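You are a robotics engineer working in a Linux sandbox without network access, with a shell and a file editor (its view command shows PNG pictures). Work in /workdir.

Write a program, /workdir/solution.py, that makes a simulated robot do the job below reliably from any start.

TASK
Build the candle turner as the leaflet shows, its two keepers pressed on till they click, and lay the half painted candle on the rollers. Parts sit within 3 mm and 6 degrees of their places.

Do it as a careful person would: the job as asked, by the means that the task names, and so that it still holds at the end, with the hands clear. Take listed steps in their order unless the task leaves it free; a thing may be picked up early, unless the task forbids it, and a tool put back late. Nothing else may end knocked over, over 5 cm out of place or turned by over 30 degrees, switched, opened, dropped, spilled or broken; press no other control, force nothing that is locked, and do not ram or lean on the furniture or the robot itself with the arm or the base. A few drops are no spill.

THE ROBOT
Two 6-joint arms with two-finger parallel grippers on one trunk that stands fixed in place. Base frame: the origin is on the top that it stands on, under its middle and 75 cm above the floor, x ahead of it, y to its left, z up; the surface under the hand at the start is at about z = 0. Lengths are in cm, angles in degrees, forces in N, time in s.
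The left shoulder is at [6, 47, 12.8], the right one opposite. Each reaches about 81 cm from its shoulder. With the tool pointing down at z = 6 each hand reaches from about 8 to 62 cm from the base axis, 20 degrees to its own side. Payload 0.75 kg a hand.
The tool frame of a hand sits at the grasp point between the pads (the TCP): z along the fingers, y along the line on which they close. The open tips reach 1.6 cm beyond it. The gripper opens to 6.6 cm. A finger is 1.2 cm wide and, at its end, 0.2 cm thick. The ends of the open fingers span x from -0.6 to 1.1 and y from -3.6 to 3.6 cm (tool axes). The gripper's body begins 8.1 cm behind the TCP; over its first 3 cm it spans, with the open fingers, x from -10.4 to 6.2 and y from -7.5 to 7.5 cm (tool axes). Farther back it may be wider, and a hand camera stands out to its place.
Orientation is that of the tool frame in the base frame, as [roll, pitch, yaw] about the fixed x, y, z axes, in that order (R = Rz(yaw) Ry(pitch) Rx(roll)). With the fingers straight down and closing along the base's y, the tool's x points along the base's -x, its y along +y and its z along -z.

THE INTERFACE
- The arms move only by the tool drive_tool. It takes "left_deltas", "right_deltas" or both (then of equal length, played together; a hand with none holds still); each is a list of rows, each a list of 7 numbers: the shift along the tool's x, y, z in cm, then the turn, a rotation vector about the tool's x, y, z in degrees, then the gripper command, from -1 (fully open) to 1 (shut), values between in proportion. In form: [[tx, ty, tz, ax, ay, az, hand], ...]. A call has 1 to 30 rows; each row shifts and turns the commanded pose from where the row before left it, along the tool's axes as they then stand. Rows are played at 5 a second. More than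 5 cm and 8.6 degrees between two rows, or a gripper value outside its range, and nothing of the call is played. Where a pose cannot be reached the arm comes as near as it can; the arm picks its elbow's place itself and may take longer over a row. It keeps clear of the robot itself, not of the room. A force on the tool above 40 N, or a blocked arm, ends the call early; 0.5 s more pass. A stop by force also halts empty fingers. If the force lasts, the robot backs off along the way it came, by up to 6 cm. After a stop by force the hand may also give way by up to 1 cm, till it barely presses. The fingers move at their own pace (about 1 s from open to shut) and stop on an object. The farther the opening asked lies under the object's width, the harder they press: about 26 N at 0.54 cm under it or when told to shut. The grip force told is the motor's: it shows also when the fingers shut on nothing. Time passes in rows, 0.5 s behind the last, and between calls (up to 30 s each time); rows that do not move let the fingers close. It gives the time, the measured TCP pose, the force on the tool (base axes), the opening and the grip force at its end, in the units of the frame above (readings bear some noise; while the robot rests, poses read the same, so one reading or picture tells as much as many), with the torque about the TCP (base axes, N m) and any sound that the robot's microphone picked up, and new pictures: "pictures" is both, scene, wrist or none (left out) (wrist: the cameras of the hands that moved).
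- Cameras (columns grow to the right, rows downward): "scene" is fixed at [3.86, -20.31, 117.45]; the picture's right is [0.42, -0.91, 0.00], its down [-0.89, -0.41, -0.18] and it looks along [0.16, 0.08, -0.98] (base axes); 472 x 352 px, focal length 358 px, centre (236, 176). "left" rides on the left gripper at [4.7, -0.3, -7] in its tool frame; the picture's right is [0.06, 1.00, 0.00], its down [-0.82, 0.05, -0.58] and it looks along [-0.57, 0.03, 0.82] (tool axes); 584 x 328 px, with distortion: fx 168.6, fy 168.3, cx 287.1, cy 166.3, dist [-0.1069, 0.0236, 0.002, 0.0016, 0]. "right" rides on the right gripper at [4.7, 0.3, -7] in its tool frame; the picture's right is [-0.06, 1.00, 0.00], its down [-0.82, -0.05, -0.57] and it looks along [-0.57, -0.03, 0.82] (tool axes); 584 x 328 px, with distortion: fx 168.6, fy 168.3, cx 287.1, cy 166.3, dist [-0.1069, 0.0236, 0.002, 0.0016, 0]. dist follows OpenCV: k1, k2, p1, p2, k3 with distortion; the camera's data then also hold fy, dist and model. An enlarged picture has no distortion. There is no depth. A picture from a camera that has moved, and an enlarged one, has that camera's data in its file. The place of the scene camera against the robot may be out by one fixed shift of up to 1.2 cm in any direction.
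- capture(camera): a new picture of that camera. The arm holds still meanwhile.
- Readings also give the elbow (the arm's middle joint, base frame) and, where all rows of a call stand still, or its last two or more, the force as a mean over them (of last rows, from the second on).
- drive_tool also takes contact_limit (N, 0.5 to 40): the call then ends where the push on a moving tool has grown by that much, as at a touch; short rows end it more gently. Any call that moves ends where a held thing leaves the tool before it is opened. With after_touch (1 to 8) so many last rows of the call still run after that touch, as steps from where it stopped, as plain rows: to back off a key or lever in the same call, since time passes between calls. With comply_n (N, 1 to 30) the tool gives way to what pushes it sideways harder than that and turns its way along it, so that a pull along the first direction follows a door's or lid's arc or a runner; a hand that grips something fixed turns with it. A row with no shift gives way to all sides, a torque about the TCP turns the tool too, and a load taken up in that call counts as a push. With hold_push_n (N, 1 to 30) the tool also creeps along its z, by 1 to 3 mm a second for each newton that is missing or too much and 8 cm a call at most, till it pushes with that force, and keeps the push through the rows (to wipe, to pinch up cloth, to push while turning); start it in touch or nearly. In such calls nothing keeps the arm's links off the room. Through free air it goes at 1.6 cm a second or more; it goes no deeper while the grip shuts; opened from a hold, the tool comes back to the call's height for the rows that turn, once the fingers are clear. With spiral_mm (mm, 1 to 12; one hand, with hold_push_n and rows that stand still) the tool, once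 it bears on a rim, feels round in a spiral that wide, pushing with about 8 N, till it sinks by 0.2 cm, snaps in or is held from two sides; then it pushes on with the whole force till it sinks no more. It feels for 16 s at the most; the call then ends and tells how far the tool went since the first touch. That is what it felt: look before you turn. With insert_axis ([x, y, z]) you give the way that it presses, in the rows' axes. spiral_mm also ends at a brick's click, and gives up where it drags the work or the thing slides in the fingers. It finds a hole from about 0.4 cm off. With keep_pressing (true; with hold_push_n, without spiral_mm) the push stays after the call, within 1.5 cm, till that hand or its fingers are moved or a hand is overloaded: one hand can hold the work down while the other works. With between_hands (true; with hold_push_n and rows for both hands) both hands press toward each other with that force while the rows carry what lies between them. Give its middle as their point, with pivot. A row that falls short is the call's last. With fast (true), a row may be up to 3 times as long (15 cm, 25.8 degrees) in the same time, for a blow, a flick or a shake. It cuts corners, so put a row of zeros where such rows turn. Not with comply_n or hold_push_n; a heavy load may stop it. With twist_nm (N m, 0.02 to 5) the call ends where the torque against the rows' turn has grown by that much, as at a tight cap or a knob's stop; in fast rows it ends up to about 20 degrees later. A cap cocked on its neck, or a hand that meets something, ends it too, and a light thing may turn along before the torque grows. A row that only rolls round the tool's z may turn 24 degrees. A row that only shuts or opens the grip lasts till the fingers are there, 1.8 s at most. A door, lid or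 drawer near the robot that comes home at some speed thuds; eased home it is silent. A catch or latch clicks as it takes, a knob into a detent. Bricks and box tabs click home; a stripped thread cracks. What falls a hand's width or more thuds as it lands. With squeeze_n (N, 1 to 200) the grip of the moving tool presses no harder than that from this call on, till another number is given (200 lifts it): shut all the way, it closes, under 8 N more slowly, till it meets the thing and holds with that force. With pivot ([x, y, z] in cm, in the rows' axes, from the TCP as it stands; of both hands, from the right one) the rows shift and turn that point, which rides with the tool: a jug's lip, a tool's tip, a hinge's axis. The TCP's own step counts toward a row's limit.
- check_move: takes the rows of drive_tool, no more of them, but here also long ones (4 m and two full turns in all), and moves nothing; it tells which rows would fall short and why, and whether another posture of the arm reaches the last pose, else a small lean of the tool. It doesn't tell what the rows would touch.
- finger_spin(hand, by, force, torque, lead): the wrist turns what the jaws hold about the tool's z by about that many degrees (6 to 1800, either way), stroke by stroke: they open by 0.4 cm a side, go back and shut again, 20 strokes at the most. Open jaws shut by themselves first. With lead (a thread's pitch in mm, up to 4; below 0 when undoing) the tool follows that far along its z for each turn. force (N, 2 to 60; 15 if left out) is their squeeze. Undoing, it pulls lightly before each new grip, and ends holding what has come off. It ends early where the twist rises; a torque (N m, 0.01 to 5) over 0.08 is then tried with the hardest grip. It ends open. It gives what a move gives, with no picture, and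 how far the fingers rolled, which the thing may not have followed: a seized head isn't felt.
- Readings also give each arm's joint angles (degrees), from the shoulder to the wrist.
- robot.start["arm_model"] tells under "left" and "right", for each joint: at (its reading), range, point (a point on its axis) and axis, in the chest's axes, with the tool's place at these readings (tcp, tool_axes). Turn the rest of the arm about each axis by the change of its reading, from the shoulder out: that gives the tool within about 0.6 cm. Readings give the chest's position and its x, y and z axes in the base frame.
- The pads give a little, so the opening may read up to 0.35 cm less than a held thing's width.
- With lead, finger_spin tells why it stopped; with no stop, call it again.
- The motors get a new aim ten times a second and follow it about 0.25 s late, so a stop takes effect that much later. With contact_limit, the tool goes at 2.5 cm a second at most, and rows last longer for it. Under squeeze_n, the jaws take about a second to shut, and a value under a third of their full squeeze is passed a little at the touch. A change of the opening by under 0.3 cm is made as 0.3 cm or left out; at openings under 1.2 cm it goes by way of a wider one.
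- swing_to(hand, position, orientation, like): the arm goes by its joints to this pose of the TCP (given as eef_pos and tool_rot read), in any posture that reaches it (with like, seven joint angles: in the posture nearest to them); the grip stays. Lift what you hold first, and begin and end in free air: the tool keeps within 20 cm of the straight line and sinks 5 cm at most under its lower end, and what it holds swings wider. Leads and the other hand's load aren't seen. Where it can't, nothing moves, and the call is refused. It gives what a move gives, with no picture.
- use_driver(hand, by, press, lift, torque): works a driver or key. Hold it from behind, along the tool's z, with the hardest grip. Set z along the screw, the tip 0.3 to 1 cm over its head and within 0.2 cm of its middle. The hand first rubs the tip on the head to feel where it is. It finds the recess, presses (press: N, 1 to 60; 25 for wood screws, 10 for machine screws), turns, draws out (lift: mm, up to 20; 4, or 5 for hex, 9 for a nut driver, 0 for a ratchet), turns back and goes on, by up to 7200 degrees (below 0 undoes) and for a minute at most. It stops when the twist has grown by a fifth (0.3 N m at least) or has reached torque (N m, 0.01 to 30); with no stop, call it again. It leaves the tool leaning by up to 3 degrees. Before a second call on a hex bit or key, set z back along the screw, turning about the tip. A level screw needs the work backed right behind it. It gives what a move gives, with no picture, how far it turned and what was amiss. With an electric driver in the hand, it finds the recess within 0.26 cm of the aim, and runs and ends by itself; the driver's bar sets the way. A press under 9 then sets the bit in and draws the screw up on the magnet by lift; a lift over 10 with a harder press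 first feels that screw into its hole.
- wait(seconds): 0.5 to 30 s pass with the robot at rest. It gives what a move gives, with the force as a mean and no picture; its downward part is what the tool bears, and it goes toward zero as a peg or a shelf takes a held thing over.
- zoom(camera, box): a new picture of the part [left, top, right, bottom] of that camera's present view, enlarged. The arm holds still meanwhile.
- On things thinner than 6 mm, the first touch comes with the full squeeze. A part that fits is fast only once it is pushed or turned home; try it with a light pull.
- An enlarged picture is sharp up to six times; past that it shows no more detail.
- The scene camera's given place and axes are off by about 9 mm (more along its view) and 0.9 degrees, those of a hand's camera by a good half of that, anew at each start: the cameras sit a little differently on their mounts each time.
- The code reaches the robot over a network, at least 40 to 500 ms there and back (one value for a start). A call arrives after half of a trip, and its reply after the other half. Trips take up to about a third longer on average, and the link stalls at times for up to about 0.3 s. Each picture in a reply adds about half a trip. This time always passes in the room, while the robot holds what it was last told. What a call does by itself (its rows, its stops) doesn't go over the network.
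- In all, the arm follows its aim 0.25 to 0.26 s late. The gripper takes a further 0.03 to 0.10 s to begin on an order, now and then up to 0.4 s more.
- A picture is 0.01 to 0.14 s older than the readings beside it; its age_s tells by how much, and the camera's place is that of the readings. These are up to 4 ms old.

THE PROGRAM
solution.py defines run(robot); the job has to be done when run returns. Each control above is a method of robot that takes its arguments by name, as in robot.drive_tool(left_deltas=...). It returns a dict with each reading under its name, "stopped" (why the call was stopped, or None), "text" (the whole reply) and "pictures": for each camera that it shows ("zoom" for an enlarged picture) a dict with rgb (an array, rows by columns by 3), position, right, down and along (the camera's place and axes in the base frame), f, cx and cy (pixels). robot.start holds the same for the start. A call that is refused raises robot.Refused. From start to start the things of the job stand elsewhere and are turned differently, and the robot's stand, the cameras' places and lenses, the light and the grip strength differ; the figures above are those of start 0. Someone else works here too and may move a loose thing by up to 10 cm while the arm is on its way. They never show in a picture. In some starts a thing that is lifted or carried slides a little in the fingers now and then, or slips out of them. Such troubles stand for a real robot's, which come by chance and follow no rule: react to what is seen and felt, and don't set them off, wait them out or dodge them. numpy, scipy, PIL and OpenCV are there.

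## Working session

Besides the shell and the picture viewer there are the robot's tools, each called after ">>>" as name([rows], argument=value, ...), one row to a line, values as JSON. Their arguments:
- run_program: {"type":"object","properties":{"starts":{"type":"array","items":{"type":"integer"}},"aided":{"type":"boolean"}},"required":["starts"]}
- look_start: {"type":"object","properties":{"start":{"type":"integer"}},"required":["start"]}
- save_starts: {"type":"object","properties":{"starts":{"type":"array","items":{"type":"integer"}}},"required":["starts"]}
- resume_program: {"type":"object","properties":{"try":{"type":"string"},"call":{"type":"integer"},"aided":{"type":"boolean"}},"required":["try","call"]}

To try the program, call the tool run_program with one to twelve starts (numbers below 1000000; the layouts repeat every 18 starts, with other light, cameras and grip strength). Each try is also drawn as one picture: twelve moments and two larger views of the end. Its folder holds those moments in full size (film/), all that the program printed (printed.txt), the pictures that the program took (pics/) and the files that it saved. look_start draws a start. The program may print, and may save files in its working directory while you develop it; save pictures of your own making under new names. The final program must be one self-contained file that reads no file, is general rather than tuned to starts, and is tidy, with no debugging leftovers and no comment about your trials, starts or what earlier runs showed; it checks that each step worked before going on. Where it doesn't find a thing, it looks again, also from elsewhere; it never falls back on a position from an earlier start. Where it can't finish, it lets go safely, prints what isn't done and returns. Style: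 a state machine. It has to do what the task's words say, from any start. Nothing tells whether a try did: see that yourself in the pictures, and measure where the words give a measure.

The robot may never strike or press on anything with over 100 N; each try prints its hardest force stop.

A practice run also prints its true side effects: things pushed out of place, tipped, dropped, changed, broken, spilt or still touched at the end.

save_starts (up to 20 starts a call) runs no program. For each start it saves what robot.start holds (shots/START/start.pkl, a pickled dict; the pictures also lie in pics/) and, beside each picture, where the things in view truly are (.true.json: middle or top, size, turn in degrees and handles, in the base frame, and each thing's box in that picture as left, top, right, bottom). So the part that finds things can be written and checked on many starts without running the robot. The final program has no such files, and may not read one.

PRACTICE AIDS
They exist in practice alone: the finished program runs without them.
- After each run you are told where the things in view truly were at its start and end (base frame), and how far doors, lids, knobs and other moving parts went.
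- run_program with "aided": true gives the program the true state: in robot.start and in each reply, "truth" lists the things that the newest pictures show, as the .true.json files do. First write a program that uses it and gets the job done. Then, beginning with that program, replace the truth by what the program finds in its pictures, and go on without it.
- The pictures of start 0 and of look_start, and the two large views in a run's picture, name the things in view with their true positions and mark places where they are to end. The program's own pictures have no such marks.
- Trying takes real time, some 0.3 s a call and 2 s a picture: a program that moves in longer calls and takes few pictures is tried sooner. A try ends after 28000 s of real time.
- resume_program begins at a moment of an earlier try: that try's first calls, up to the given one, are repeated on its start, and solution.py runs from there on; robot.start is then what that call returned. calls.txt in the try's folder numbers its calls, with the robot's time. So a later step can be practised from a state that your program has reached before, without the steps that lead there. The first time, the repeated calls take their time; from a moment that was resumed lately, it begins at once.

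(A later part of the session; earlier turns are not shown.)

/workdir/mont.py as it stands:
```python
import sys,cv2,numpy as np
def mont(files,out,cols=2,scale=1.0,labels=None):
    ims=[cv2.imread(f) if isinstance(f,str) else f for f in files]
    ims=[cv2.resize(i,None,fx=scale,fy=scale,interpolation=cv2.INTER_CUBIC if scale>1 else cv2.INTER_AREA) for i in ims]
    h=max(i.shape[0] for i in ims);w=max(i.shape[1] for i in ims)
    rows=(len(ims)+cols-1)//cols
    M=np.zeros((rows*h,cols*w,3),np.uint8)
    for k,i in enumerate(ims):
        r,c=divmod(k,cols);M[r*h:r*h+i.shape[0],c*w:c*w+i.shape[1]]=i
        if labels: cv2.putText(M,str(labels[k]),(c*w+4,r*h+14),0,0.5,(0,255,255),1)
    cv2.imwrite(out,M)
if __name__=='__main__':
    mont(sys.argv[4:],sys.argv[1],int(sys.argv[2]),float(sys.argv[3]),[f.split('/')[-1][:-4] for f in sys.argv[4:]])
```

View /workdir/tmp/a.png

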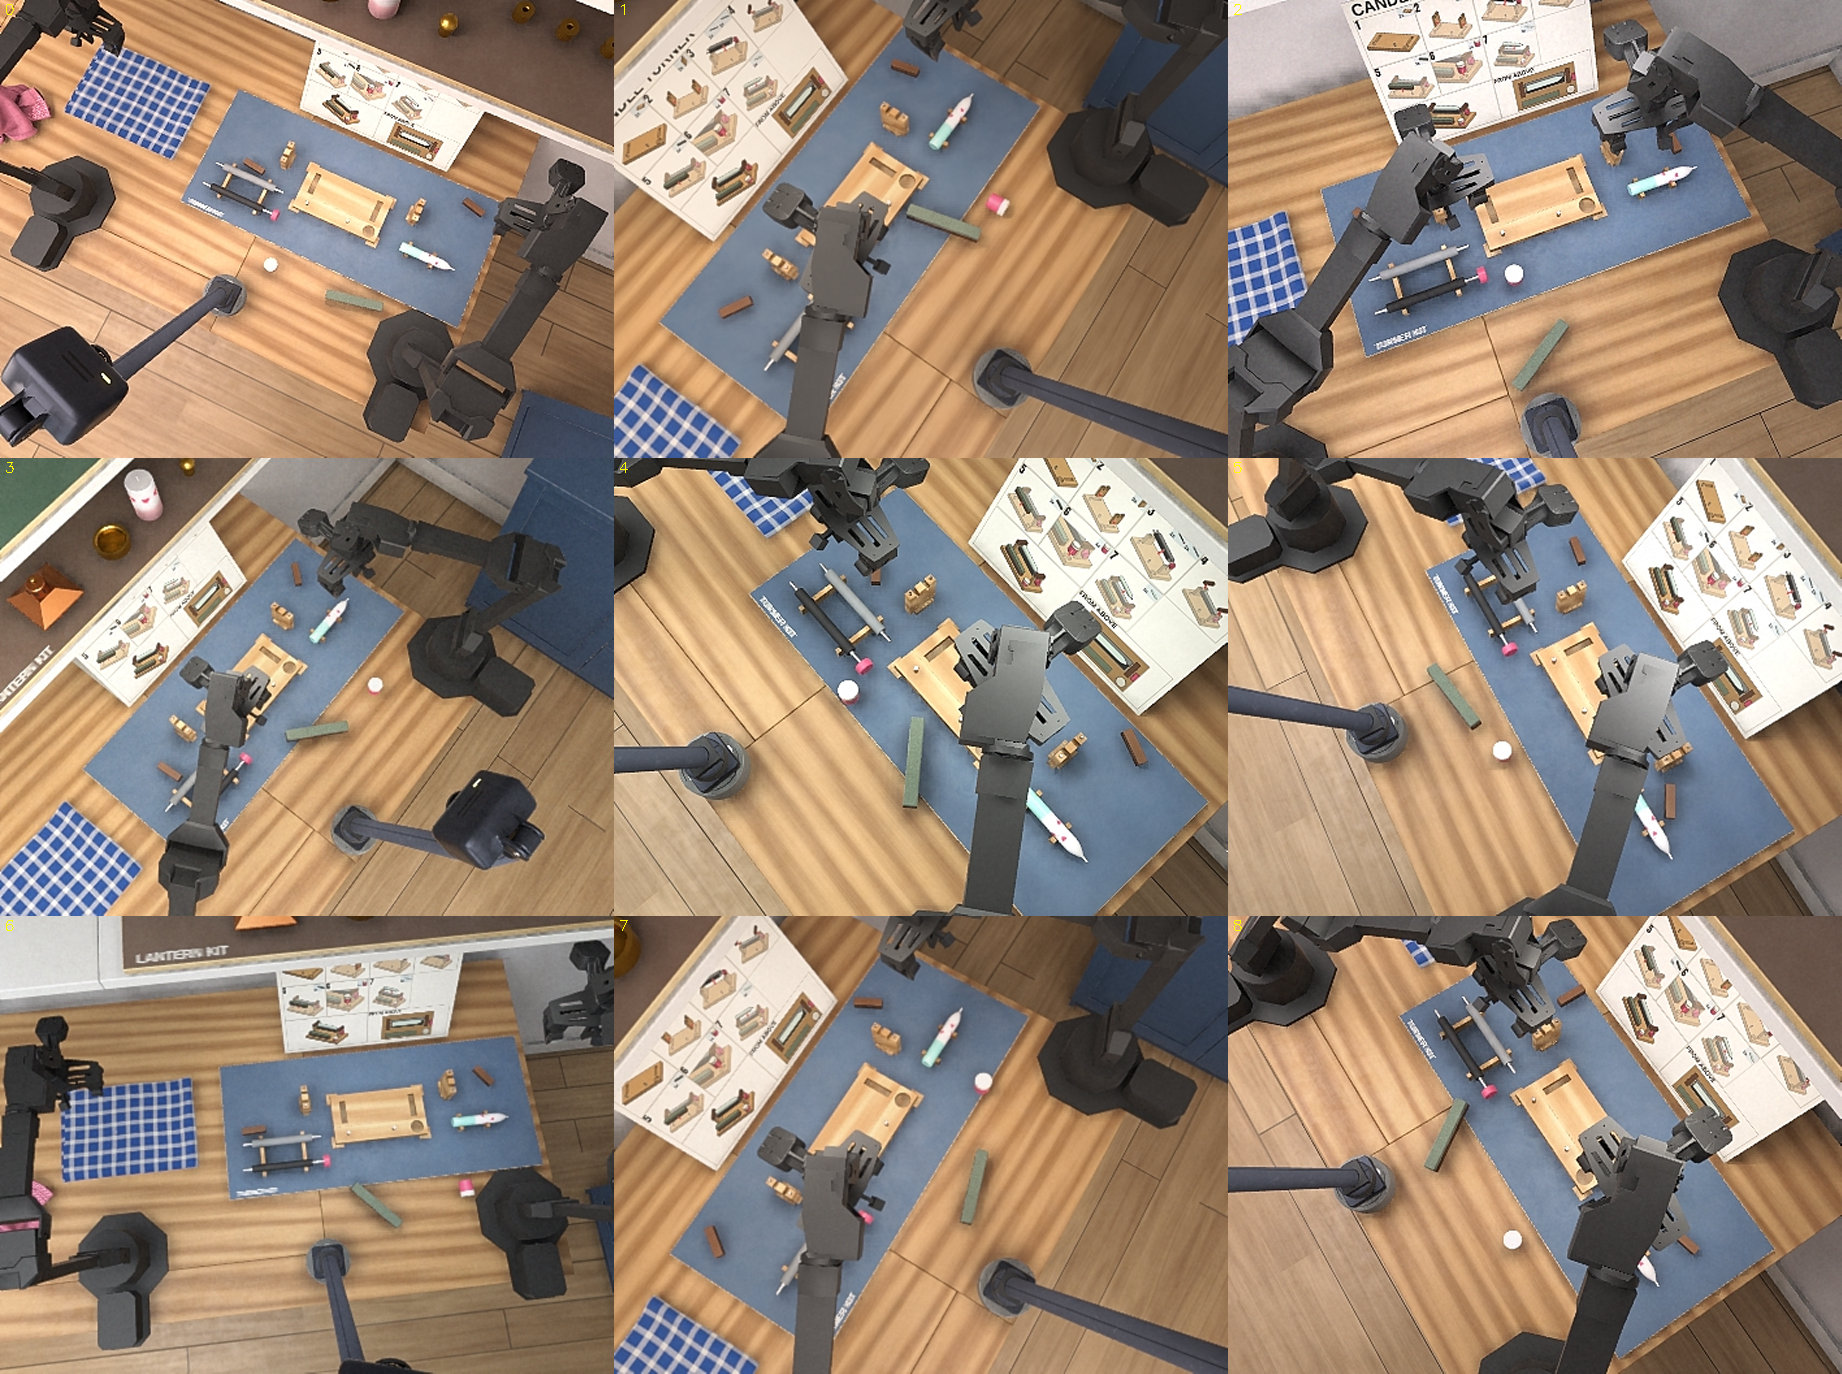

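View /workdir/tmp/b.png

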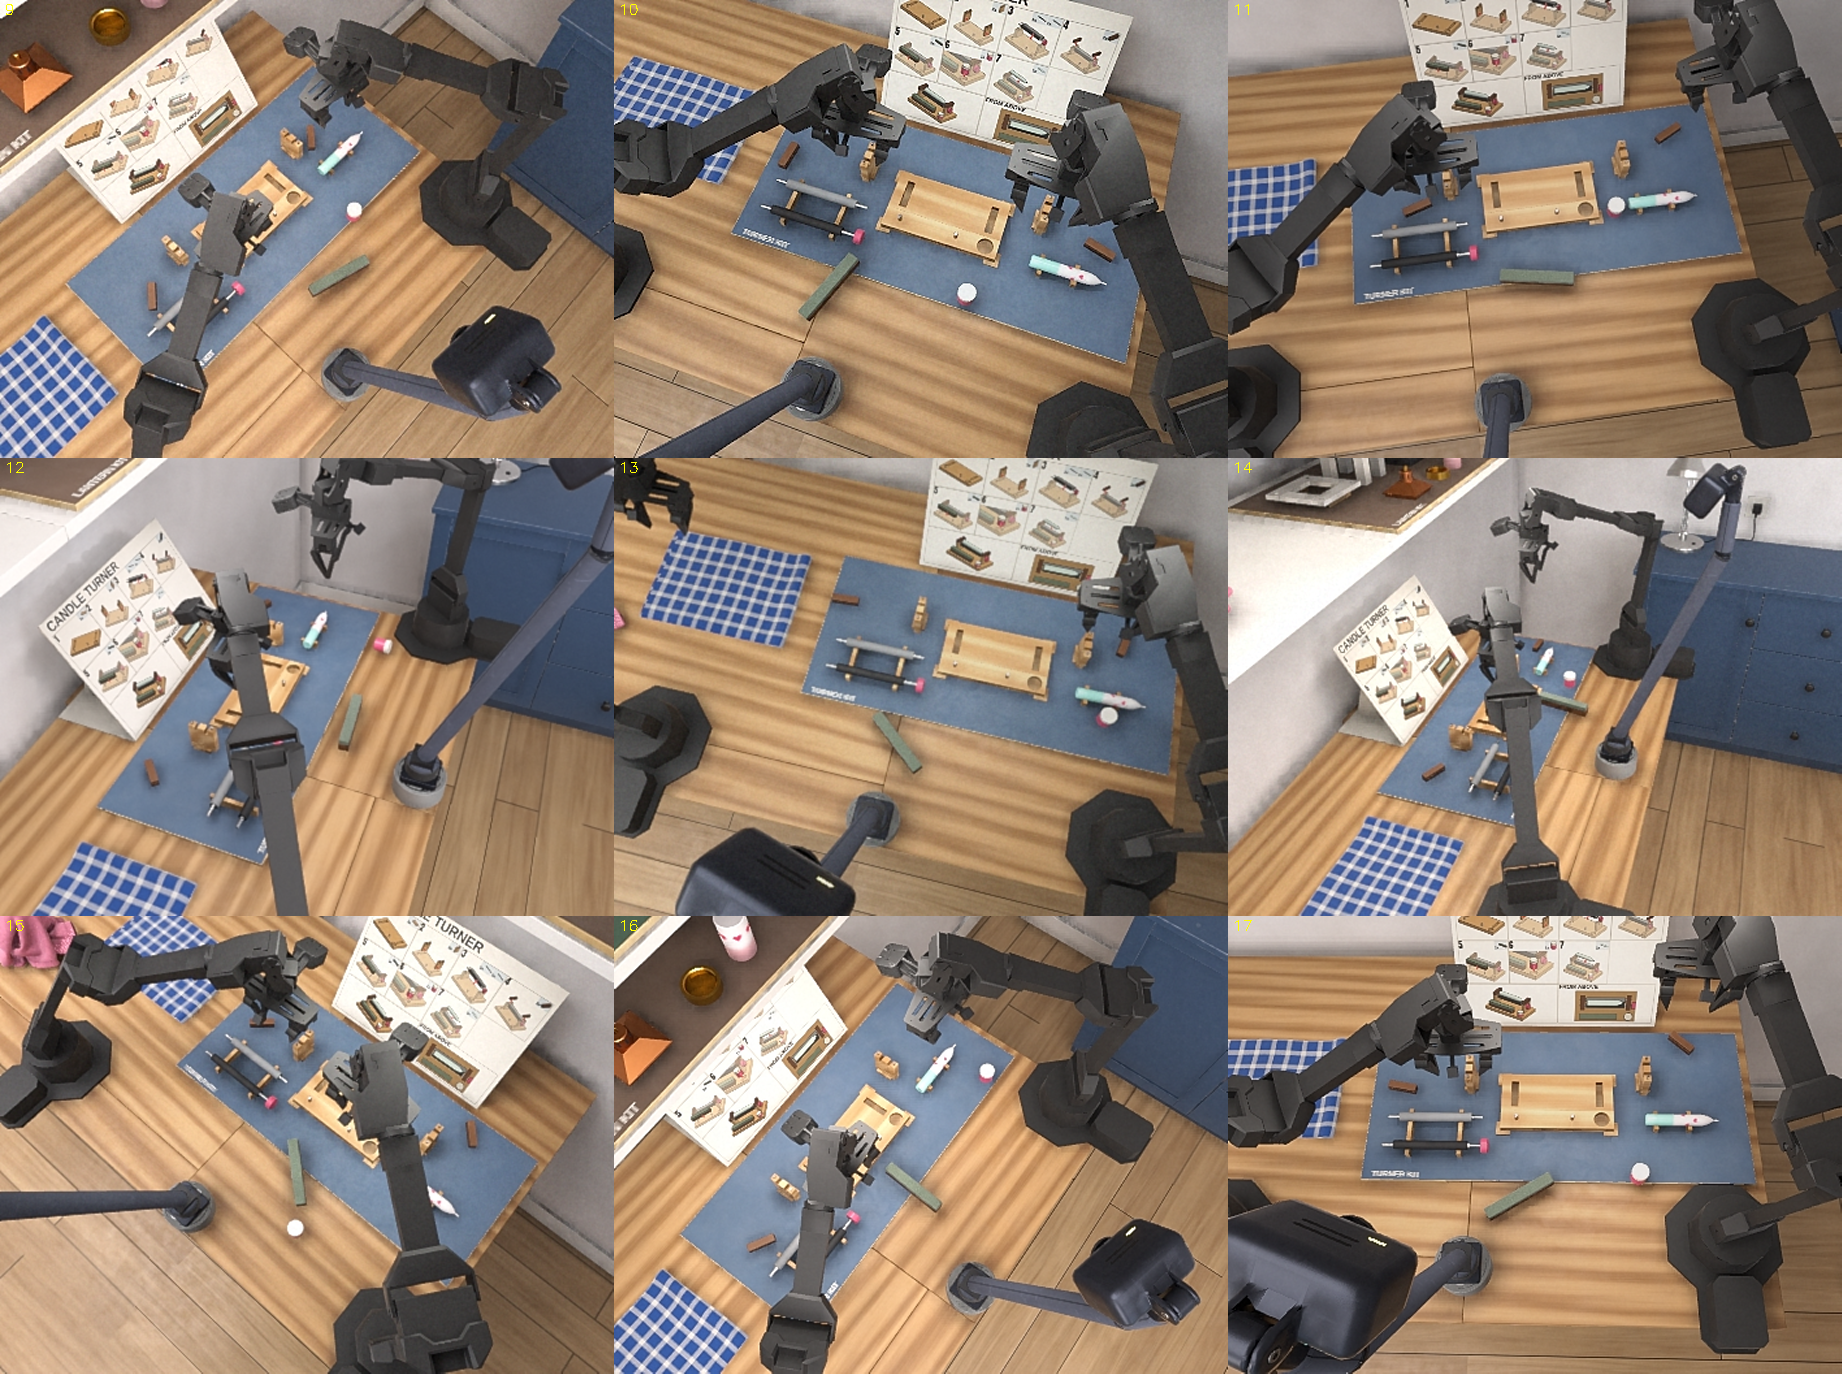

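```bash
cd /workdir; cat > solution.py <<'E'
import numpy as np
def run(robot):
    p=robot.start['pictures']['scene']
    def pr(X):
        d=np.array(X)-p['position']; z=d@p['along']
        return p['cx']+p['f']*(d@p['right'])/z, p['cy']+p['f']*(d@p['down'])/z
    for zf in (0.75,0.45,0.15):
      for y in (4,-6.5,-17,-27):
        u,v=pr([57.5+19*zf,y,26.5*zf])
        u=min(max(u,39),472-39);v=min(max(v,29),352-29)
        robot.zoom(camera='scene',box=[int(u-39),int(v-29),int(u+39),int(v+29)])
E
```

```text
(no output)
```

>>> run_program(starts=[10,15])

```text
start 10: the program ran to its end; ended at 3 s after 12 calls; force stops 0; side effects: none; picture: runs/003_start10/film.png
truly, at the start (base frame, cm): end post middle [43.0, 6.0, 4.4], turned -90.0 degrees; end post middle [43.0, -29.0, 4.4], turned -90.0 degrees; plain roller middle [34.1, 12.5, 3.0], turned 180.0 degrees; drive roller middle [28.0, 12.1, 3.0], turned 2.0 degrees; hand rest middle [17.5, 4.2, 2.1], turned -20.0 degrees; half painted candle middle [33.9, -36.1, 2.8], turned 0.0 degrees; lacquer pot middle [23.9, -19.7, 2.7], turned -84.0 degrees; axle keeper middle [40.5, 22.7, 1.7], turned -96.0 degrees; axle keeper middle [40.7, -40.8, 1.7], turned -17.0 degrees; turner base middle [38.0, -11.5, 2.6], turned -90.0 degrees; turner kit board middle [38.5, -11.5, 1.5], turned -90.0 degrees; turner leaflet middle [67.0, -11.5, 13.3], turned -90.0 degrees
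truly, at the end (base frame, cm): end post middle [43.0, 6.0, 4.4], turned -90.0 degrees; end post middle [43.0, -29.0, 4.4], turned -90.0 degrees; plain roller middle [34.1, 12.5, 3.0], turned 180.0 degrees; drive roller middle [28.0, 12.1, 3.0], turned 2.0 degrees; hand rest middle [17.5, 4.2, 2.1], turned -20.0 degrees; half painted candle middle [33.9, -36.1, 2.8], turned 0.0 degrees; lacquer pot middle [23.9, -19.7, 2.7], turned -84.0 degrees; axle keeper middle [40.5, 22.7, 1.7], turned -96.0 degrees; axle keeper middle [40.7, -40.8, 1.7], turned -17.0 degrees; turner base middle [38.0, -11.5, 2.6], turned -90.0 degrees; turner kit board middle [38.5, -11.5, 1.5], turned -90.0 degrees; turner leaflet middle [67.0, -11.5, 13.3], turned -90.0 degrees

start 15: the program ran to its end; ended at 5 s after 12 calls; force stops 0; side effects: none; picture: runs/003_start15/film.png
truly, at the start (base frame, cm): end post middle [43.0, 6.0, 4.4], turned -90.0 degrees; end post middle [43.0, -29.0, 4.4], turned -90.0 degrees; plain roller middle [34.0, 12.5, 3.0], turned -180.0 degrees; drive roller middle [28.0, 12.1, 3.0], turned 180.0 degrees; hand rest middle [19.9, -11.9, 2.2], turned -132.0 degrees; half painted candle middle [34.0, -36.1, 2.8], turned 0.0 degrees; lacquer pot middle [10.7, -19.5, 1.8], turned 88.0 degrees; axle keeper middle [42.4, 18.4, 1.7], turned 41.0 degrees; axle keeper middle [51.0, -35.0, 1.7], turned 130.0 degrees; turner base middle [38.0, -11.5, 2.6], turned -90.0 degrees; turner kit board middle [38.5, -11.5, 1.5], turned -90.0 degrees; turner leaflet middle [67.0, -11.5, 13.3], turned -90.0 degrees
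truly, at the end (base frame, cm): end post middle [43.0, 6.0, 4.4], turned -90.0 degrees; end post middle [43.0, -29.0, 4.4], turned -90.0 degrees; plain roller middle [34.0, 12.5, 3.0], turned -180.0 degrees; drive roller middle [28.0, 12.1, 3.0], turned 180.0 degrees; hand rest middle [19.9, -11.9, 2.2], turned -132.0 degrees; half painted candle middle [34.0, -36.1, 2.8], turned 0.0 degrees; lacquer pot middle [10.7, -19.5, 1.8], turned 88.0 degrees; axle keeper middle [42.4, 18.4, 1.7], turned 41.0 degrees; axle keeper middle [51.0, -35.0, 1.7], turned 130.0 degrees; turner base middle [38.0, -11.5, 2.6], turned -90.0 degrees; turner kit board middle [38.5, -11.5, 1.5], turned -90.0 degrees; turner leaflet middle [67.0, -11.5, 13.3], turned -90.0 degrees
```

```bash
cd /workdir; python3 mont.py tmp/a.png 4 1.0 runs/003_start15/pics/0*_zoom.png; python3 mont.py tmp/b.png 2 2.0 runs/003_start10/pics/00[1-4]*_zoom.png
```

```text
(no output)
```

View /workdir/tmp/a.png

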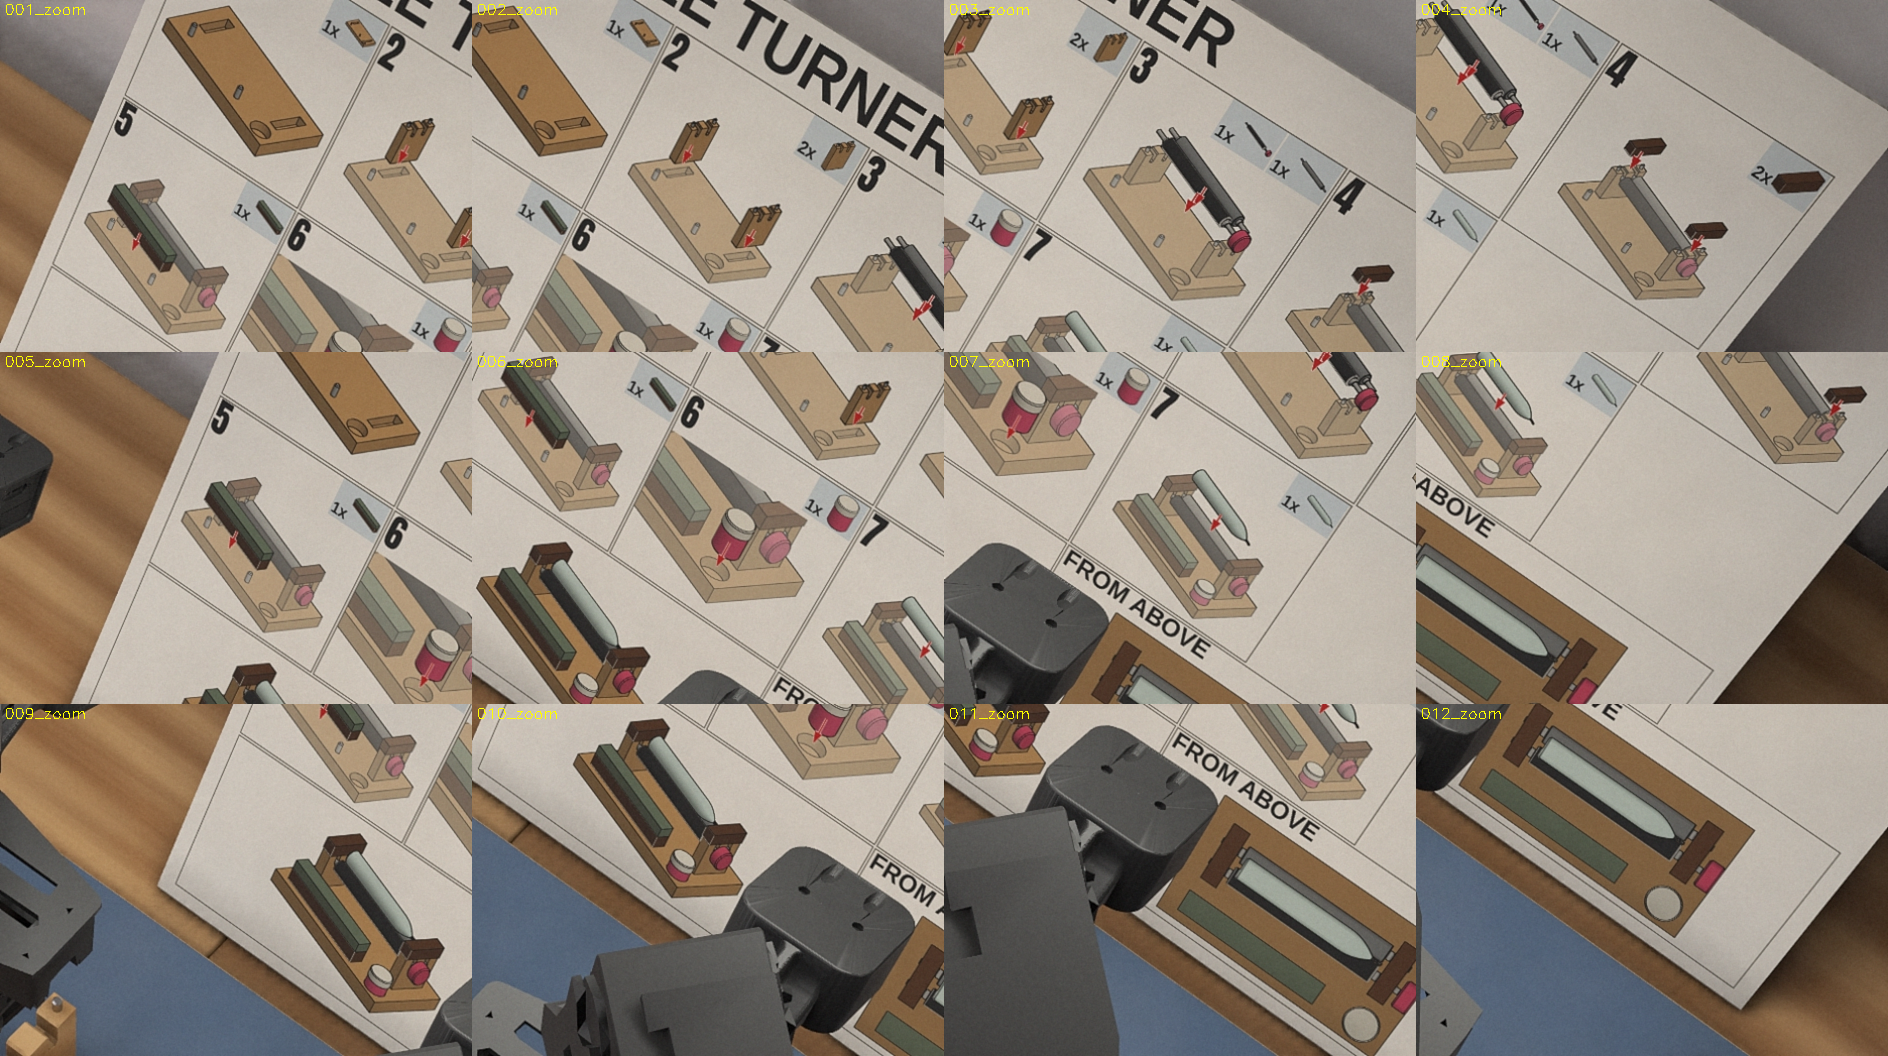

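View /workdir/tmp/b.png

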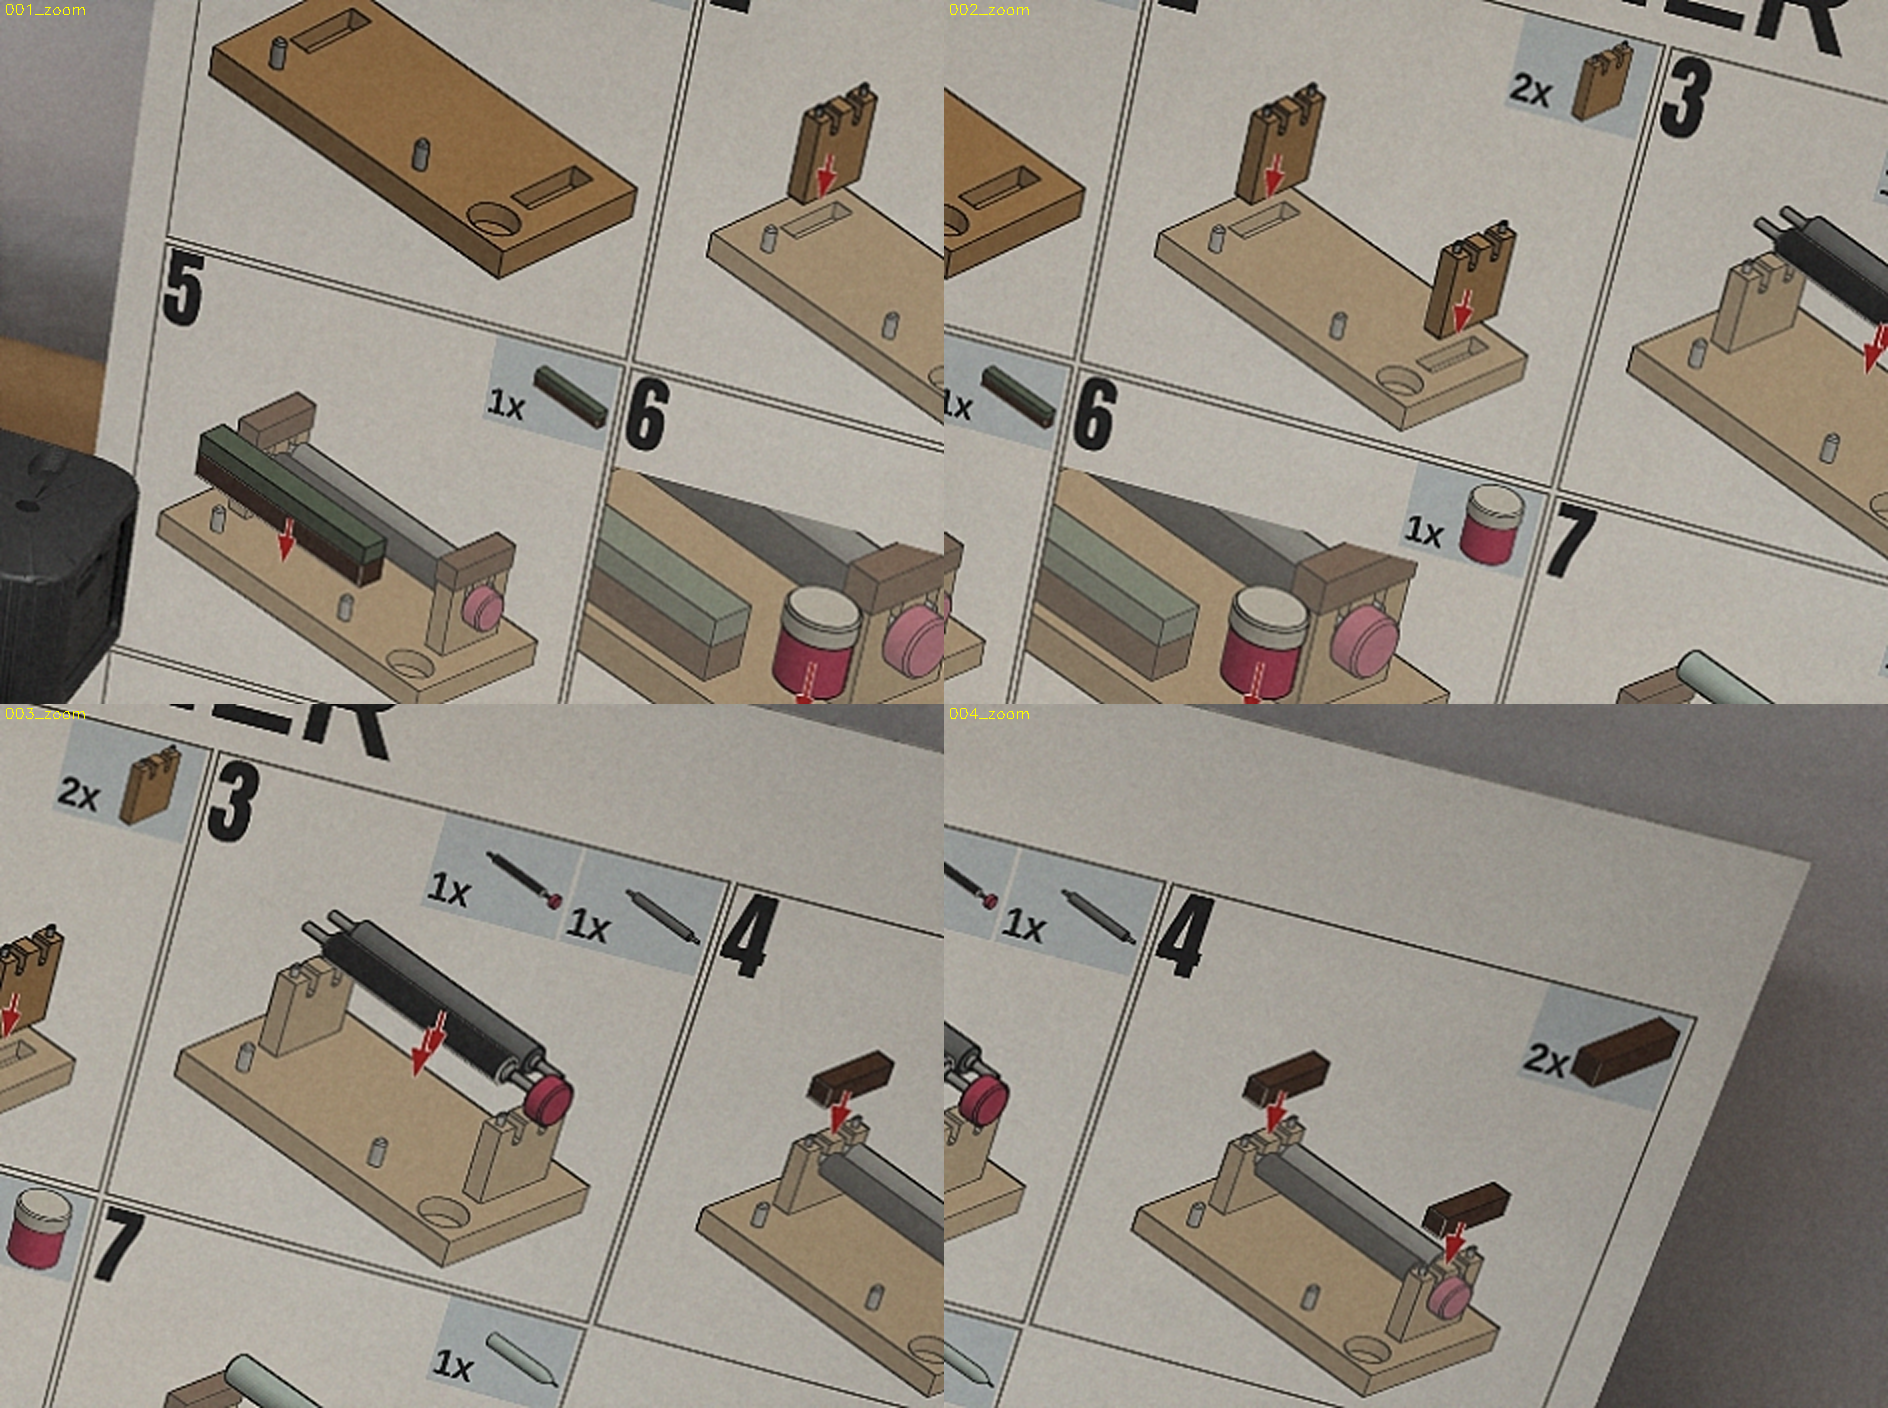

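```bash
cd /workdir
cat > exp0.py <<'E'
import numpy as np, pickle, time
from scipy.spatial.transform import Rotation as Rot
LOG=[]
def pose(r,h):
    T=np.eye(4);T[:3,:3]=Rot.from_euler('xyz',r[h+'_tool_rot'],degrees=True).as_matrix();T[:3,3]=r[h+'_eef_pos'];return T
def mk(p,yaw=0,lean=0,side=0):
    T=np.eye(4);T[:3,3]=p
    T[:3,:3]=Rot.from_euler('z',yaw,degrees=True).as_matrix()@np.diag([-1,1,-1.])@Rot.from_euler('yx',[-lean,side],degrees=True).as_matrix();return T
class A:
    def __init__(s,robot,h):
        s.r=robot;s.h=h;s.cmd=pose(robot.start,h);s.g=-1;s.last=robot.start
    def go(s,T,tag='',step=3,ang=7,hold=0,**k):
        d=np.linalg.inv(s.cmd)@T; rv=Rot.from_matrix(d[:3,:3]).as_rotvec(degrees=True)
        n=int(max(1,np.ceil(np.linalg.norm(d[:3,3])/step),np.ceil(np.linalg.norm(rv)/ang)))
        rows=[]
        for i in range(n):
            Ri=Rot.from_rotvec(rv*i/n,degrees=True).as_matrix()
            rows.append([*map(float,Ri.T@d[:3,3]/n),*map(float,rv/n),s.g])
        rows+=[[0,0,0,0,0,0,s.g]]*hold
        t0=time.time()
        for i in range(0,len(rows),30):
            r=s.r.drive_tool(**{s.h+'_deltas':rows[i:i+30]},**k)
        s.cmd=T.copy();s.last=r
        P=pose(r,s.h)
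        print(tag,'t',r['time_s'],'err',(P[:3,3]-T[:3,3]).round(2),Rot.from_matrix(P[:3,:3]@T[:3,:3].T).as_rotvec(degrees=True).round(1),'F',r[s.h+'_contact_force'],r['stopped'],'real %.1f'%(time.time()-t0))
        LOG.append(dict(tag=tag,hand=s.h,cmd=T.copy(),reply=r))
        return r
    def zoom(s,box,tag=''):
        t0=time.time()
        r=s.r.zoom(camera=s.h,box=box);LOG.append(dict(tag=tag,hand=s.h,reply=r,zoom=box,last={k:v for k,v in s.last.items() if k!='pictures'}));print('zoom real %.1f'%(time.time()-t0));return r
def run(robot):
    R=A(robot,'right')
    B=np.array([33,-16.5,0])
    try:
        r=R.go(mk(B+[-2,0,20]),'over',pictures='wrist');print(r['text'])
        R.zoom([141,20,433,184])
        for i in range(6):
            R.go(mk(B+[-2+0.1*(i+1),0,20]),'small x')
        for i in range(6):
            R.go(mk(B+[-1.4-0.1*(i+1),0,20]),'small -x')
        for i in range(5):
            R.go(mk(B+[-2,0.1*(i+1),20]),'small y')
        for i in range(5):
            R.go(mk(B+[-2,0.5,20-0.1*(i+1)]),'small z')
        for g in (0,0.5,1):
            R.g=g;R.go(R.cmd,'grip',hold=5,pictures='wrist');R.zoom([190,111,385,221]); print(R.last['right_gripper_width'])
        R.g=-1
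        for p,yaw,lean in [([0,0,12],0,0),([0,-6,12],0,0),([0,6,12],0,0),([0,0,12],45,0),([0,0,12],90,0),([0,0,12],90,25),([0,0,12],0,25),([0,0,12],-45,0),([0,0,12],-90,0),([2,-17.5,12],0,0),([5,-17.5,12],90,0),([5,-19.5,11],90,40),([-4,-24,10],90,0),([-4,-24,10],0,0),([-7,10,14],90,30),([-7,20,12],90,30)]:
            R.go(mk(B+p,yaw,lean),'view %s %s %s'%(p,yaw,lean),pictures='wrist')
            R.zoom([141,0,433,164])
    finally:
        pickle.dump(LOG,open('log.pkl','wb'))
E
cp exp0.py solution.py
```

```text
(no output)
```

>>> run_program(starts=[0])

```text
start 0: the program ran to its end; ended at 79 s after 62 calls; force stops 0; side effects: none; picture: runs/004_start0/film.png
truly, at the start (base frame, cm): end post middle [38.0, 1.0, 4.4], turned -90.0 degrees; end post middle [38.0, -34.0, 4.4], turned -90.0 degrees; plain roller middle [29.0, 7.5, 3.0], turned -180.0 degrees; drive roller middle [23.0, 7.1, 3.0], turned 2.0 degrees; hand rest middle [12.1, -28.9, 1.5], turned -79.0 degrees; half painted candle middle [29.0, -41.1, 2.8], turned 0.0 degrees; lacquer pot middle [11.4, -6.9, 1.8], turned -60.0 degrees; axle keeper middle [32.5, 8.0, 1.7], turned -8.0 degrees; axle keeper middle [46.0, -47.0, 1.7], turned -15.0 degrees; tea towel middle [37.2, 45.0, 0.3], its own corners [[48.6, 61.7, 0.1], [48.1, 61.5, 0.3], [48.2, 60.9, 0.4], [48.2, 60.4, 0.6]], 26% lying open; turner base middle [33.0, -16.5, 2.6], turned -90.0 degrees
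truly, at the end (base frame, cm): end post middle [38.0, 1.0, 4.4], turned -90.0 degrees; end post middle [38.0, -34.0, 4.4], turned -90.0 degrees; plain roller middle [29.0, 7.5, 3.0], turned -180.0 degrees; drive roller middle [23.0, 7.1, 3.0], turned 2.0 degrees; hand rest middle [12.1, -28.9, 1.5], turned -79.0 degrees; half painted candle middle [29.0, -41.1, 2.8], turned 0.0 degrees; lacquer pot middle [11.4, -6.9, 1.8], turned -60.0 degrees; axle keeper middle [32.5, 8.0, 1.7], turned -8.0 degrees; axle keeper middle [46.0, -47.0, 1.7], turned -15.0 degrees; tea towel middle [37.2, 45.0, 0.3], its own corners [[48.6, 61.7, 0.1], [48.1, 61.5, 0.3], [48.2, 60.9, 0.4], [48.2, 60.4, 0.6]], 26% lying open; turner base middle [33.0, -16.5, 2.6], turned -90.0 degrees; turner kit board middle [33.5, -16.5, 1.5], turned -90.0 degrees; turner leaflet middle [62.0, -16.5, 13.3], turned -90.0 degrees
07] [-0.8 -0.1 -0. ] F [-0.6, -1.2, 2.2] None real 0.9
small z t 22.9 err [ 0.04 -0.02  0.02] [-0.7 -0.2 -0. ] F [1.1, 0.0, 3.1] None real 0.9
small z t 23.8 err [0.07 0.02 0.1 ] [-0.5 -0.3 -0. ] F [1.3, 1.7, 4.5] None real 1.3
small z t 24.8 err [0.07 0.02 0.17] [-0.6 -0.3 -0. ] F [0.9, 0.2, 3.9] None real 0.8
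grip t 27.2 err [0.02 0.02 0.03] [-0.6 -0.2 -0. ] F [0.6, 2.3, 2.6] None real 2.6
zoom real 0.8
3.29
grip t 29.8 err [0.07 0.   0.  ] [-0.6 -0.3 -0. ] F [1.2, 0.6, 1.9] None real 2.3
zoom real 0.9
1.7
grip t 32.5 err [ 0.04  0.   -0.03] [-0.6 -0.3 -0. ] F [0.6, 0.8, 1.5] None real 2.2
zoom real 0.9
0.0
view [0, 0, 12] 0 0 t 34.5 err [0.04 0.06 0.12] [-0.5 -0.4 -0.1] F [1.4, 0.8, 2.7] None real 2.0
zoom real 1.0
view [0, -6, 12] 0 0 t 36.1 err [ 0.03  0.21 -0.56] [-1.2  0.4 -0.1] F [7.4, 6.6, 0.3] None real 2.2
zoom real 0.9
view [0, 6, 12] 0 0 t 38.2 err [ 0.06 -0.17 -0.31] [-0.8 -0.2  0.2] F [-6.7, -8.1, -1.7] None real 2.2
zoom real 0.9
view [0, 0, 12] 45 0 t 40.9 err [ 0.07  0.01 -0.93] [-1.5  0.5 -0.2] F [7.8, 8.6, 0.3] None real 3.0
zoom real 1.1
view [0, 0, 12] 90 0 t 43.6 err [ 0.06 -0.09 -0.83] [-1.3  0.3 -0.1] F [4.7, 5.6, -0.1] None real 3.2
zoom real 0.9
view [0, 0, 12] 90 25 t 45.6 err [ 0.01 -0.13 -0.78] [-1.7  0.3  0.2] F [8.5, 6.5, -0.4] None real 2.4
zoom real 1.0
view [0, 0, 12] 0 25 t 49.5 err [-0.05 -0.31 -0.18] [-0.7 -0.   0.2] F [-3.6, -7.1, -1.1] None real 4.0
zoom real 1.0
view [0, 0, 12] -45 0 t 52.6 err [-0.2  -0.19 -0.26] [-1.  -0.6  0.4] F [-6.0, -6.4, -1.4] None real 3.4
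zoom real 1.5
view [0, 0, 12] -90 0 t 55.4 err [-0.11 -0.19 -0.24] [-0.7 -0.2  0.3] F [-0.9, -1.9, 1.1] None real 3.3
zoom real 1.0
view [2, -17.5, 12] 0 0 t 59.3 err [ 0.13  0.15 -0.19] [-0.7  0.3 -0.2] F [7.4, 4.4, -0.5] None real 3.9
zoom real 1.3
view [5, -17.5, 12] 90 0 t 63.1 err [-0.26  0.07 -0.1 ] [-0.4 -0.1  0. ] F [-7.0, -3.0, -1.8] None real 4.1
zoom real 1.3
view [5, -19.5, 11] 90 40 t 65.6 err [0.06 0.06 0.18] [-0.8 -0.6  0.1] F [1.3, 0.4, 2.7] None real 2.9
zoom real 1.4
view [-4, -24, 10] 90 0 t 68.0 err [ 0.28 -0.08 -0.2 ] [ 0.1 -0.1 -0. ] F [6.3, 2.0, -0.8] None real 2.4
zoom real 0.9
view [-4, -24, 10] 0 0 t 71.9 err [ 0.06 -0.12 -0.13] [-0.4  0.1  0.1] F [4.1, 0.6, -2.5] None real 3.1
zoom real 1.0
view [-7, 10, 14] 90 30 t 75.9 err [-0.15 -0.14 -0.55] [-1.1 -0.3 -0. ] F [-5.2, -6.3, -1.7] None real 3.5
zoom real 0.9
view [-7, 20, 12] 90 30 t 78.0 err [-0.21 -0.45 -0.7 ] [-1.1 -0.3  0.2] F [-4.6, -9.6, -1.5] None real 2.3
zoom real 1.0
```

```bash
cd /workdir; d=$(ls -d runs/* | tail -1); cat $d/printed.txt | grep -v '^zoom real' | cut -c1-200; ls $d $d/pics | head -20
```

```text
over t 3.1 err [ 0.07 -0.03 -0.4 ] [-1.1  0.3  0.2] F [-6.3, -6.7, -1.8] None real 3.8
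time_s: 3.1
left_eef_pos: [39.57, 46.96, 20.35]
left_tool_rot: [179.9, -0.7, -179.9]
left_contact_force: [3.0, 0.7, 1.4]
left_ft_torque: [-0.01, 0.2, 0.01]
left_gripper_width: 6.6
left_finger_force: 0.1
left_joint angles: [0.1, -3.8, 0.0, 99.2, -0.1, 85.3, 0.1]
left_elbow: [9.9, 47.0, 43.1]
right_eef_pos: [31.07, -16.53, 19.6]
right_tool_rot: [-178.9, -0.3, -179.8]
right_contact_force: [-6.3, -6.7, -1.8]
right_ft_torque: [-0.17, 0.22, -0.01]
right_gripper_width: 6.6
right_finger_force: 0.0
right_joint angles: [50.8, 7.7, 0.0, 86.5, -0.4, 86.9, 50.6]
right_elbow: [12.28, -39.29, 41.69]
right joints allow a turn about the tool's z of: [120.0, -220.0]
chest position: [-0.0, -0.0, 12.79]
chest axes: [[1.0, 0.0, 0.0], [0.0, 1.0, 0.0], [0.0, 0.0, 1.0]]
small x t 4.6 err [ 0.08  0.11 -0.31] [-0.9  0.1  0.2] F [-5.4, -6.9, -3.3] None real 0.9
small x t 5.5 err [ 0.    0.12 -0.3 ] [-0.9  0.1  0.1] F [-4.9, -4.6, -1.9] None real 0.8
small x t 6.5 err [-0.07  0.11 -0.3 ] [-0.9  0.1  0.1] F [-0.3, 0.1, 0.6] None real 1.4
small x t 7.5 err [-0.11  0.02 -0.3 ] [-0.9  0.1  0. ] F [-4.7, -4.9, -3.0] None real 0.8
small x t 8.4 err [-0.11  0.01 -0.27] [-0.9  0.1  0. ] F [-4.7, -5.0, -3.2] None real 0.8
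small x t 9.4 err [-0.15 -0.05 -0.27] [-0.9  0.1  0. ] F [-3.6, -3.9, -1.7] None real 0.9
small -x t 10.3 err [-0.04 -0.04 -0.27] [-0.9  0.  -0. ] F [-0.4, -0.3, 2.4] None real 0.9
small -x t 11.3 err [ 0.06 -0.03 -0.27] [-0.9  0.  -0. ] F [0.6, 1.7, 2.9] None real 0.9
small -x t 12.3 err [ 0.08  0.06 -0.29] [-0.9 -0.   0.1] F [0.8, 0.3, 0.4] None real 1.4
small -x t 13.2 err [ 0.13  0.07 -0.33] [-0.9  0.1  0.1] F [4.4, 4.9, 3.2] None real 0.9
small -x t 14.2 err [ 0.11  0.01 -0.49] [-1.1  0.2  0.1] F [5.0, 4.8, 3.4] None real 0.9
small -x t 15.2 err [ 0.21  0.   -0.49] [-1.1  0.2  0.1] F [3.7, 4.4, 2.4] None real 1.0
small y t 16.1 err [ 0.19 -0.09 -0.49] [-1.1  0.2  0. ] F [2.5, 2.3, 0.9] None real 0.9
small y t 17.1 err [ 0.11 -0.12 -0.48] [-1.1  0.2  0. ] F [-0.3, -2.5, -1.9] None real 1.0
small y t 18.0 err [ 0.02 -0.12 -0.47] [-1.1  0.2  0. ] F [-1.8, -3.0, -2.3] None real 1.3
small y t 19.0 err [-0.1  -0.14 -0.45] [-1.1  0.2  0. ] F [-2.6, -4.2, -2.5] None real 0.9
small y t 20.0 err [-0.02 -0.11 -0.28] [-0.9  0.  -0. ] F [-5.6, -7.0, -4.6] None real 1.1
small z t 21.0 err [-0.02 -0.1  -0.17] [-0.9  0.  -0. ] F [-2.9, -3.4, -0.6] None real 0.9
small z t 21.9 err [ 0.   -0.08 -0.07] [-0.8 -0.1 -0. ] F [-0.6, -1.2, 2.2] None real 0.9
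small z t 22.9 err [ 0.04 -0.02  0.02] [-0.7 -0.2 -0. ] F [1.1, 0.0, 3.1] None real 0.9
small z t 23.8 err [0.07 0.02 0.1 ] [-0.5 -0.3 -0. ] F [1.3, 1.7, 4.5] None real 1.3
small z t 24.8 err [0.07 0.02 0.17] [-0.6 -0.3 -0. ] F [0.9, 0.2, 3.9] None real 0.8
grip t 27.2 err [0.02 0.02 0.03] [-0.6 -0.2 -0. ] F [0.6, 2.3, 2.6] None real 2.6
3.29
grip t 29.8 err [0.07 0.   0.  ] [-0.6 -0.3 -0. ] F [1.2, 0.6, 1.9] None real 2.3
1.7
grip t 32.5 err [ 0.04  0.   -0.03] [-0.6 -0.3 -0. ] F [0.6, 0.8, 1.5] None real 2.2
0.0
view [0, 0, 12] 0 0 t 34.5 err [0.04 0.06 0.12] [-0.5 -0.4 -0.1] F [1.4, 0.8, 2.7] None real 2.0
view [0, -6, 12] 0 0 t 36.1 err [ 0.03  0.21 -0.56] [-1.2  0.4 -0.1] F [7.4, 6.6, 0.3] None real 2.2
view [0, 6, 12] 0 0 t 38.2 err [ 0.06 -0.17 -0.31] [-0.8 -0.2  0.2] F [-6.7, -8.1, -1.7] None real 2.2
view [0, 0, 12] 45 0 t 40.9 err [ 0.07  0.01 -0.93] [-1.5  0.5 -0.2] F [7.8, 8.6, 0.3] None real 3.0
view [0, 0, 12] 90 0 t 43.6 err [ 0.06 -0.09 -0.83] [-1.3  0.3 -0.1] F [4.7, 5.6, -0.1] None real 3.2
view [0, 0, 12] 90 25 t 45.6 err [ 0.01 -0.13 -0.78] [-1.7  0.3  0.2] F [8.5, 6.5, -0.4] None real 2.4
view [0, 0, 12] 0 25 t 49.5 err [-0.05 -0.31 -0.18] [-0.7 -0.   0.2] F [-3.6, -7.1, -1.1] None real 4.0
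view [0, 0, 12] -45 0 t 52.6 err [-0.2  -0.19 -0.26] [-1.  -0.6  0.4] F [-6.0, -6.4, -1.4] None real 3.4
view [0, 0, 12] -90 0 t 55.4 err [-0.11 -0.19 -0.24] [-0.7 -0.2  0.3] F [-0.9, -1.9, 1.1] None real 3.3
view [2, -17.5, 12] 0 0 t 59.3 err [ 0.13  0.15 -0.19] [-0.7  0.3 -0.2] F [7.4, 4.4, -0.5] None real 3.9
view [5, -17.5, 12] 90 0 t 63.1 err [-0.26  0.07 -0.1 ] [-0.4 -0.1  0. ] F [-7.0, -3.0, -1.8] None real 4.1
view [5, -19.5, 11] 90 40 t 65.6 err [0.06 0.06 0.18] [-0.8 -0.6  0.1] F [1.3, 0.4, 2.7] None real 2.9
view [-4, -24, 10] 90 0 t 68.0 err [ 0.28 -0.08 -0.2 ] [ 0.1 -0.1 -0. ] F [6.3, 2.0, -0.8] None real 2.4
view [-4, -24, 10] 0 0 t 71.9 err [ 0.06 -0.12 -0.13] [-0.4  0.1  0.1] F [4.1, 0.6, -2.5] None real 3.1
view [-7, 10, 14] 90 30 t 75.9 err [-0.15 -0.14 -0.55] [-1.1 -0.3 -0. ] F [-5.2, -6.3, -1.7] None real 3.5
view [-7, 20, 12] 90 30 t 78.0 err [-0.21 -0.45 -0.7 ] [-1.1 -0.3  0.2] F [-4.6, -9.6, -1.5] None real 2.3
runs/004_start0:
calls.txt
film
film.png
log.pkl
pics
printed.txt
solution.py

runs/004_start0/pics:
000_left.json
000_left.png
000_right.json
000_right.png
000_scene.json
000_scene.png
001_right.json
001_right.png
002_zoom.json
002_zoom.png
```

```bash
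cd /workdir; d=runs/004_start0/pics; ls $d/*.png | wc -l; f=($(ls $d/*.png | tail -n +4)); python3 mont.py tmp/a.png 4 0.85 ${f[@]:0:20}; python3 mont.py tmp/b.png 4 0.85 ${f[@]:20:20}
```

```text
43
```

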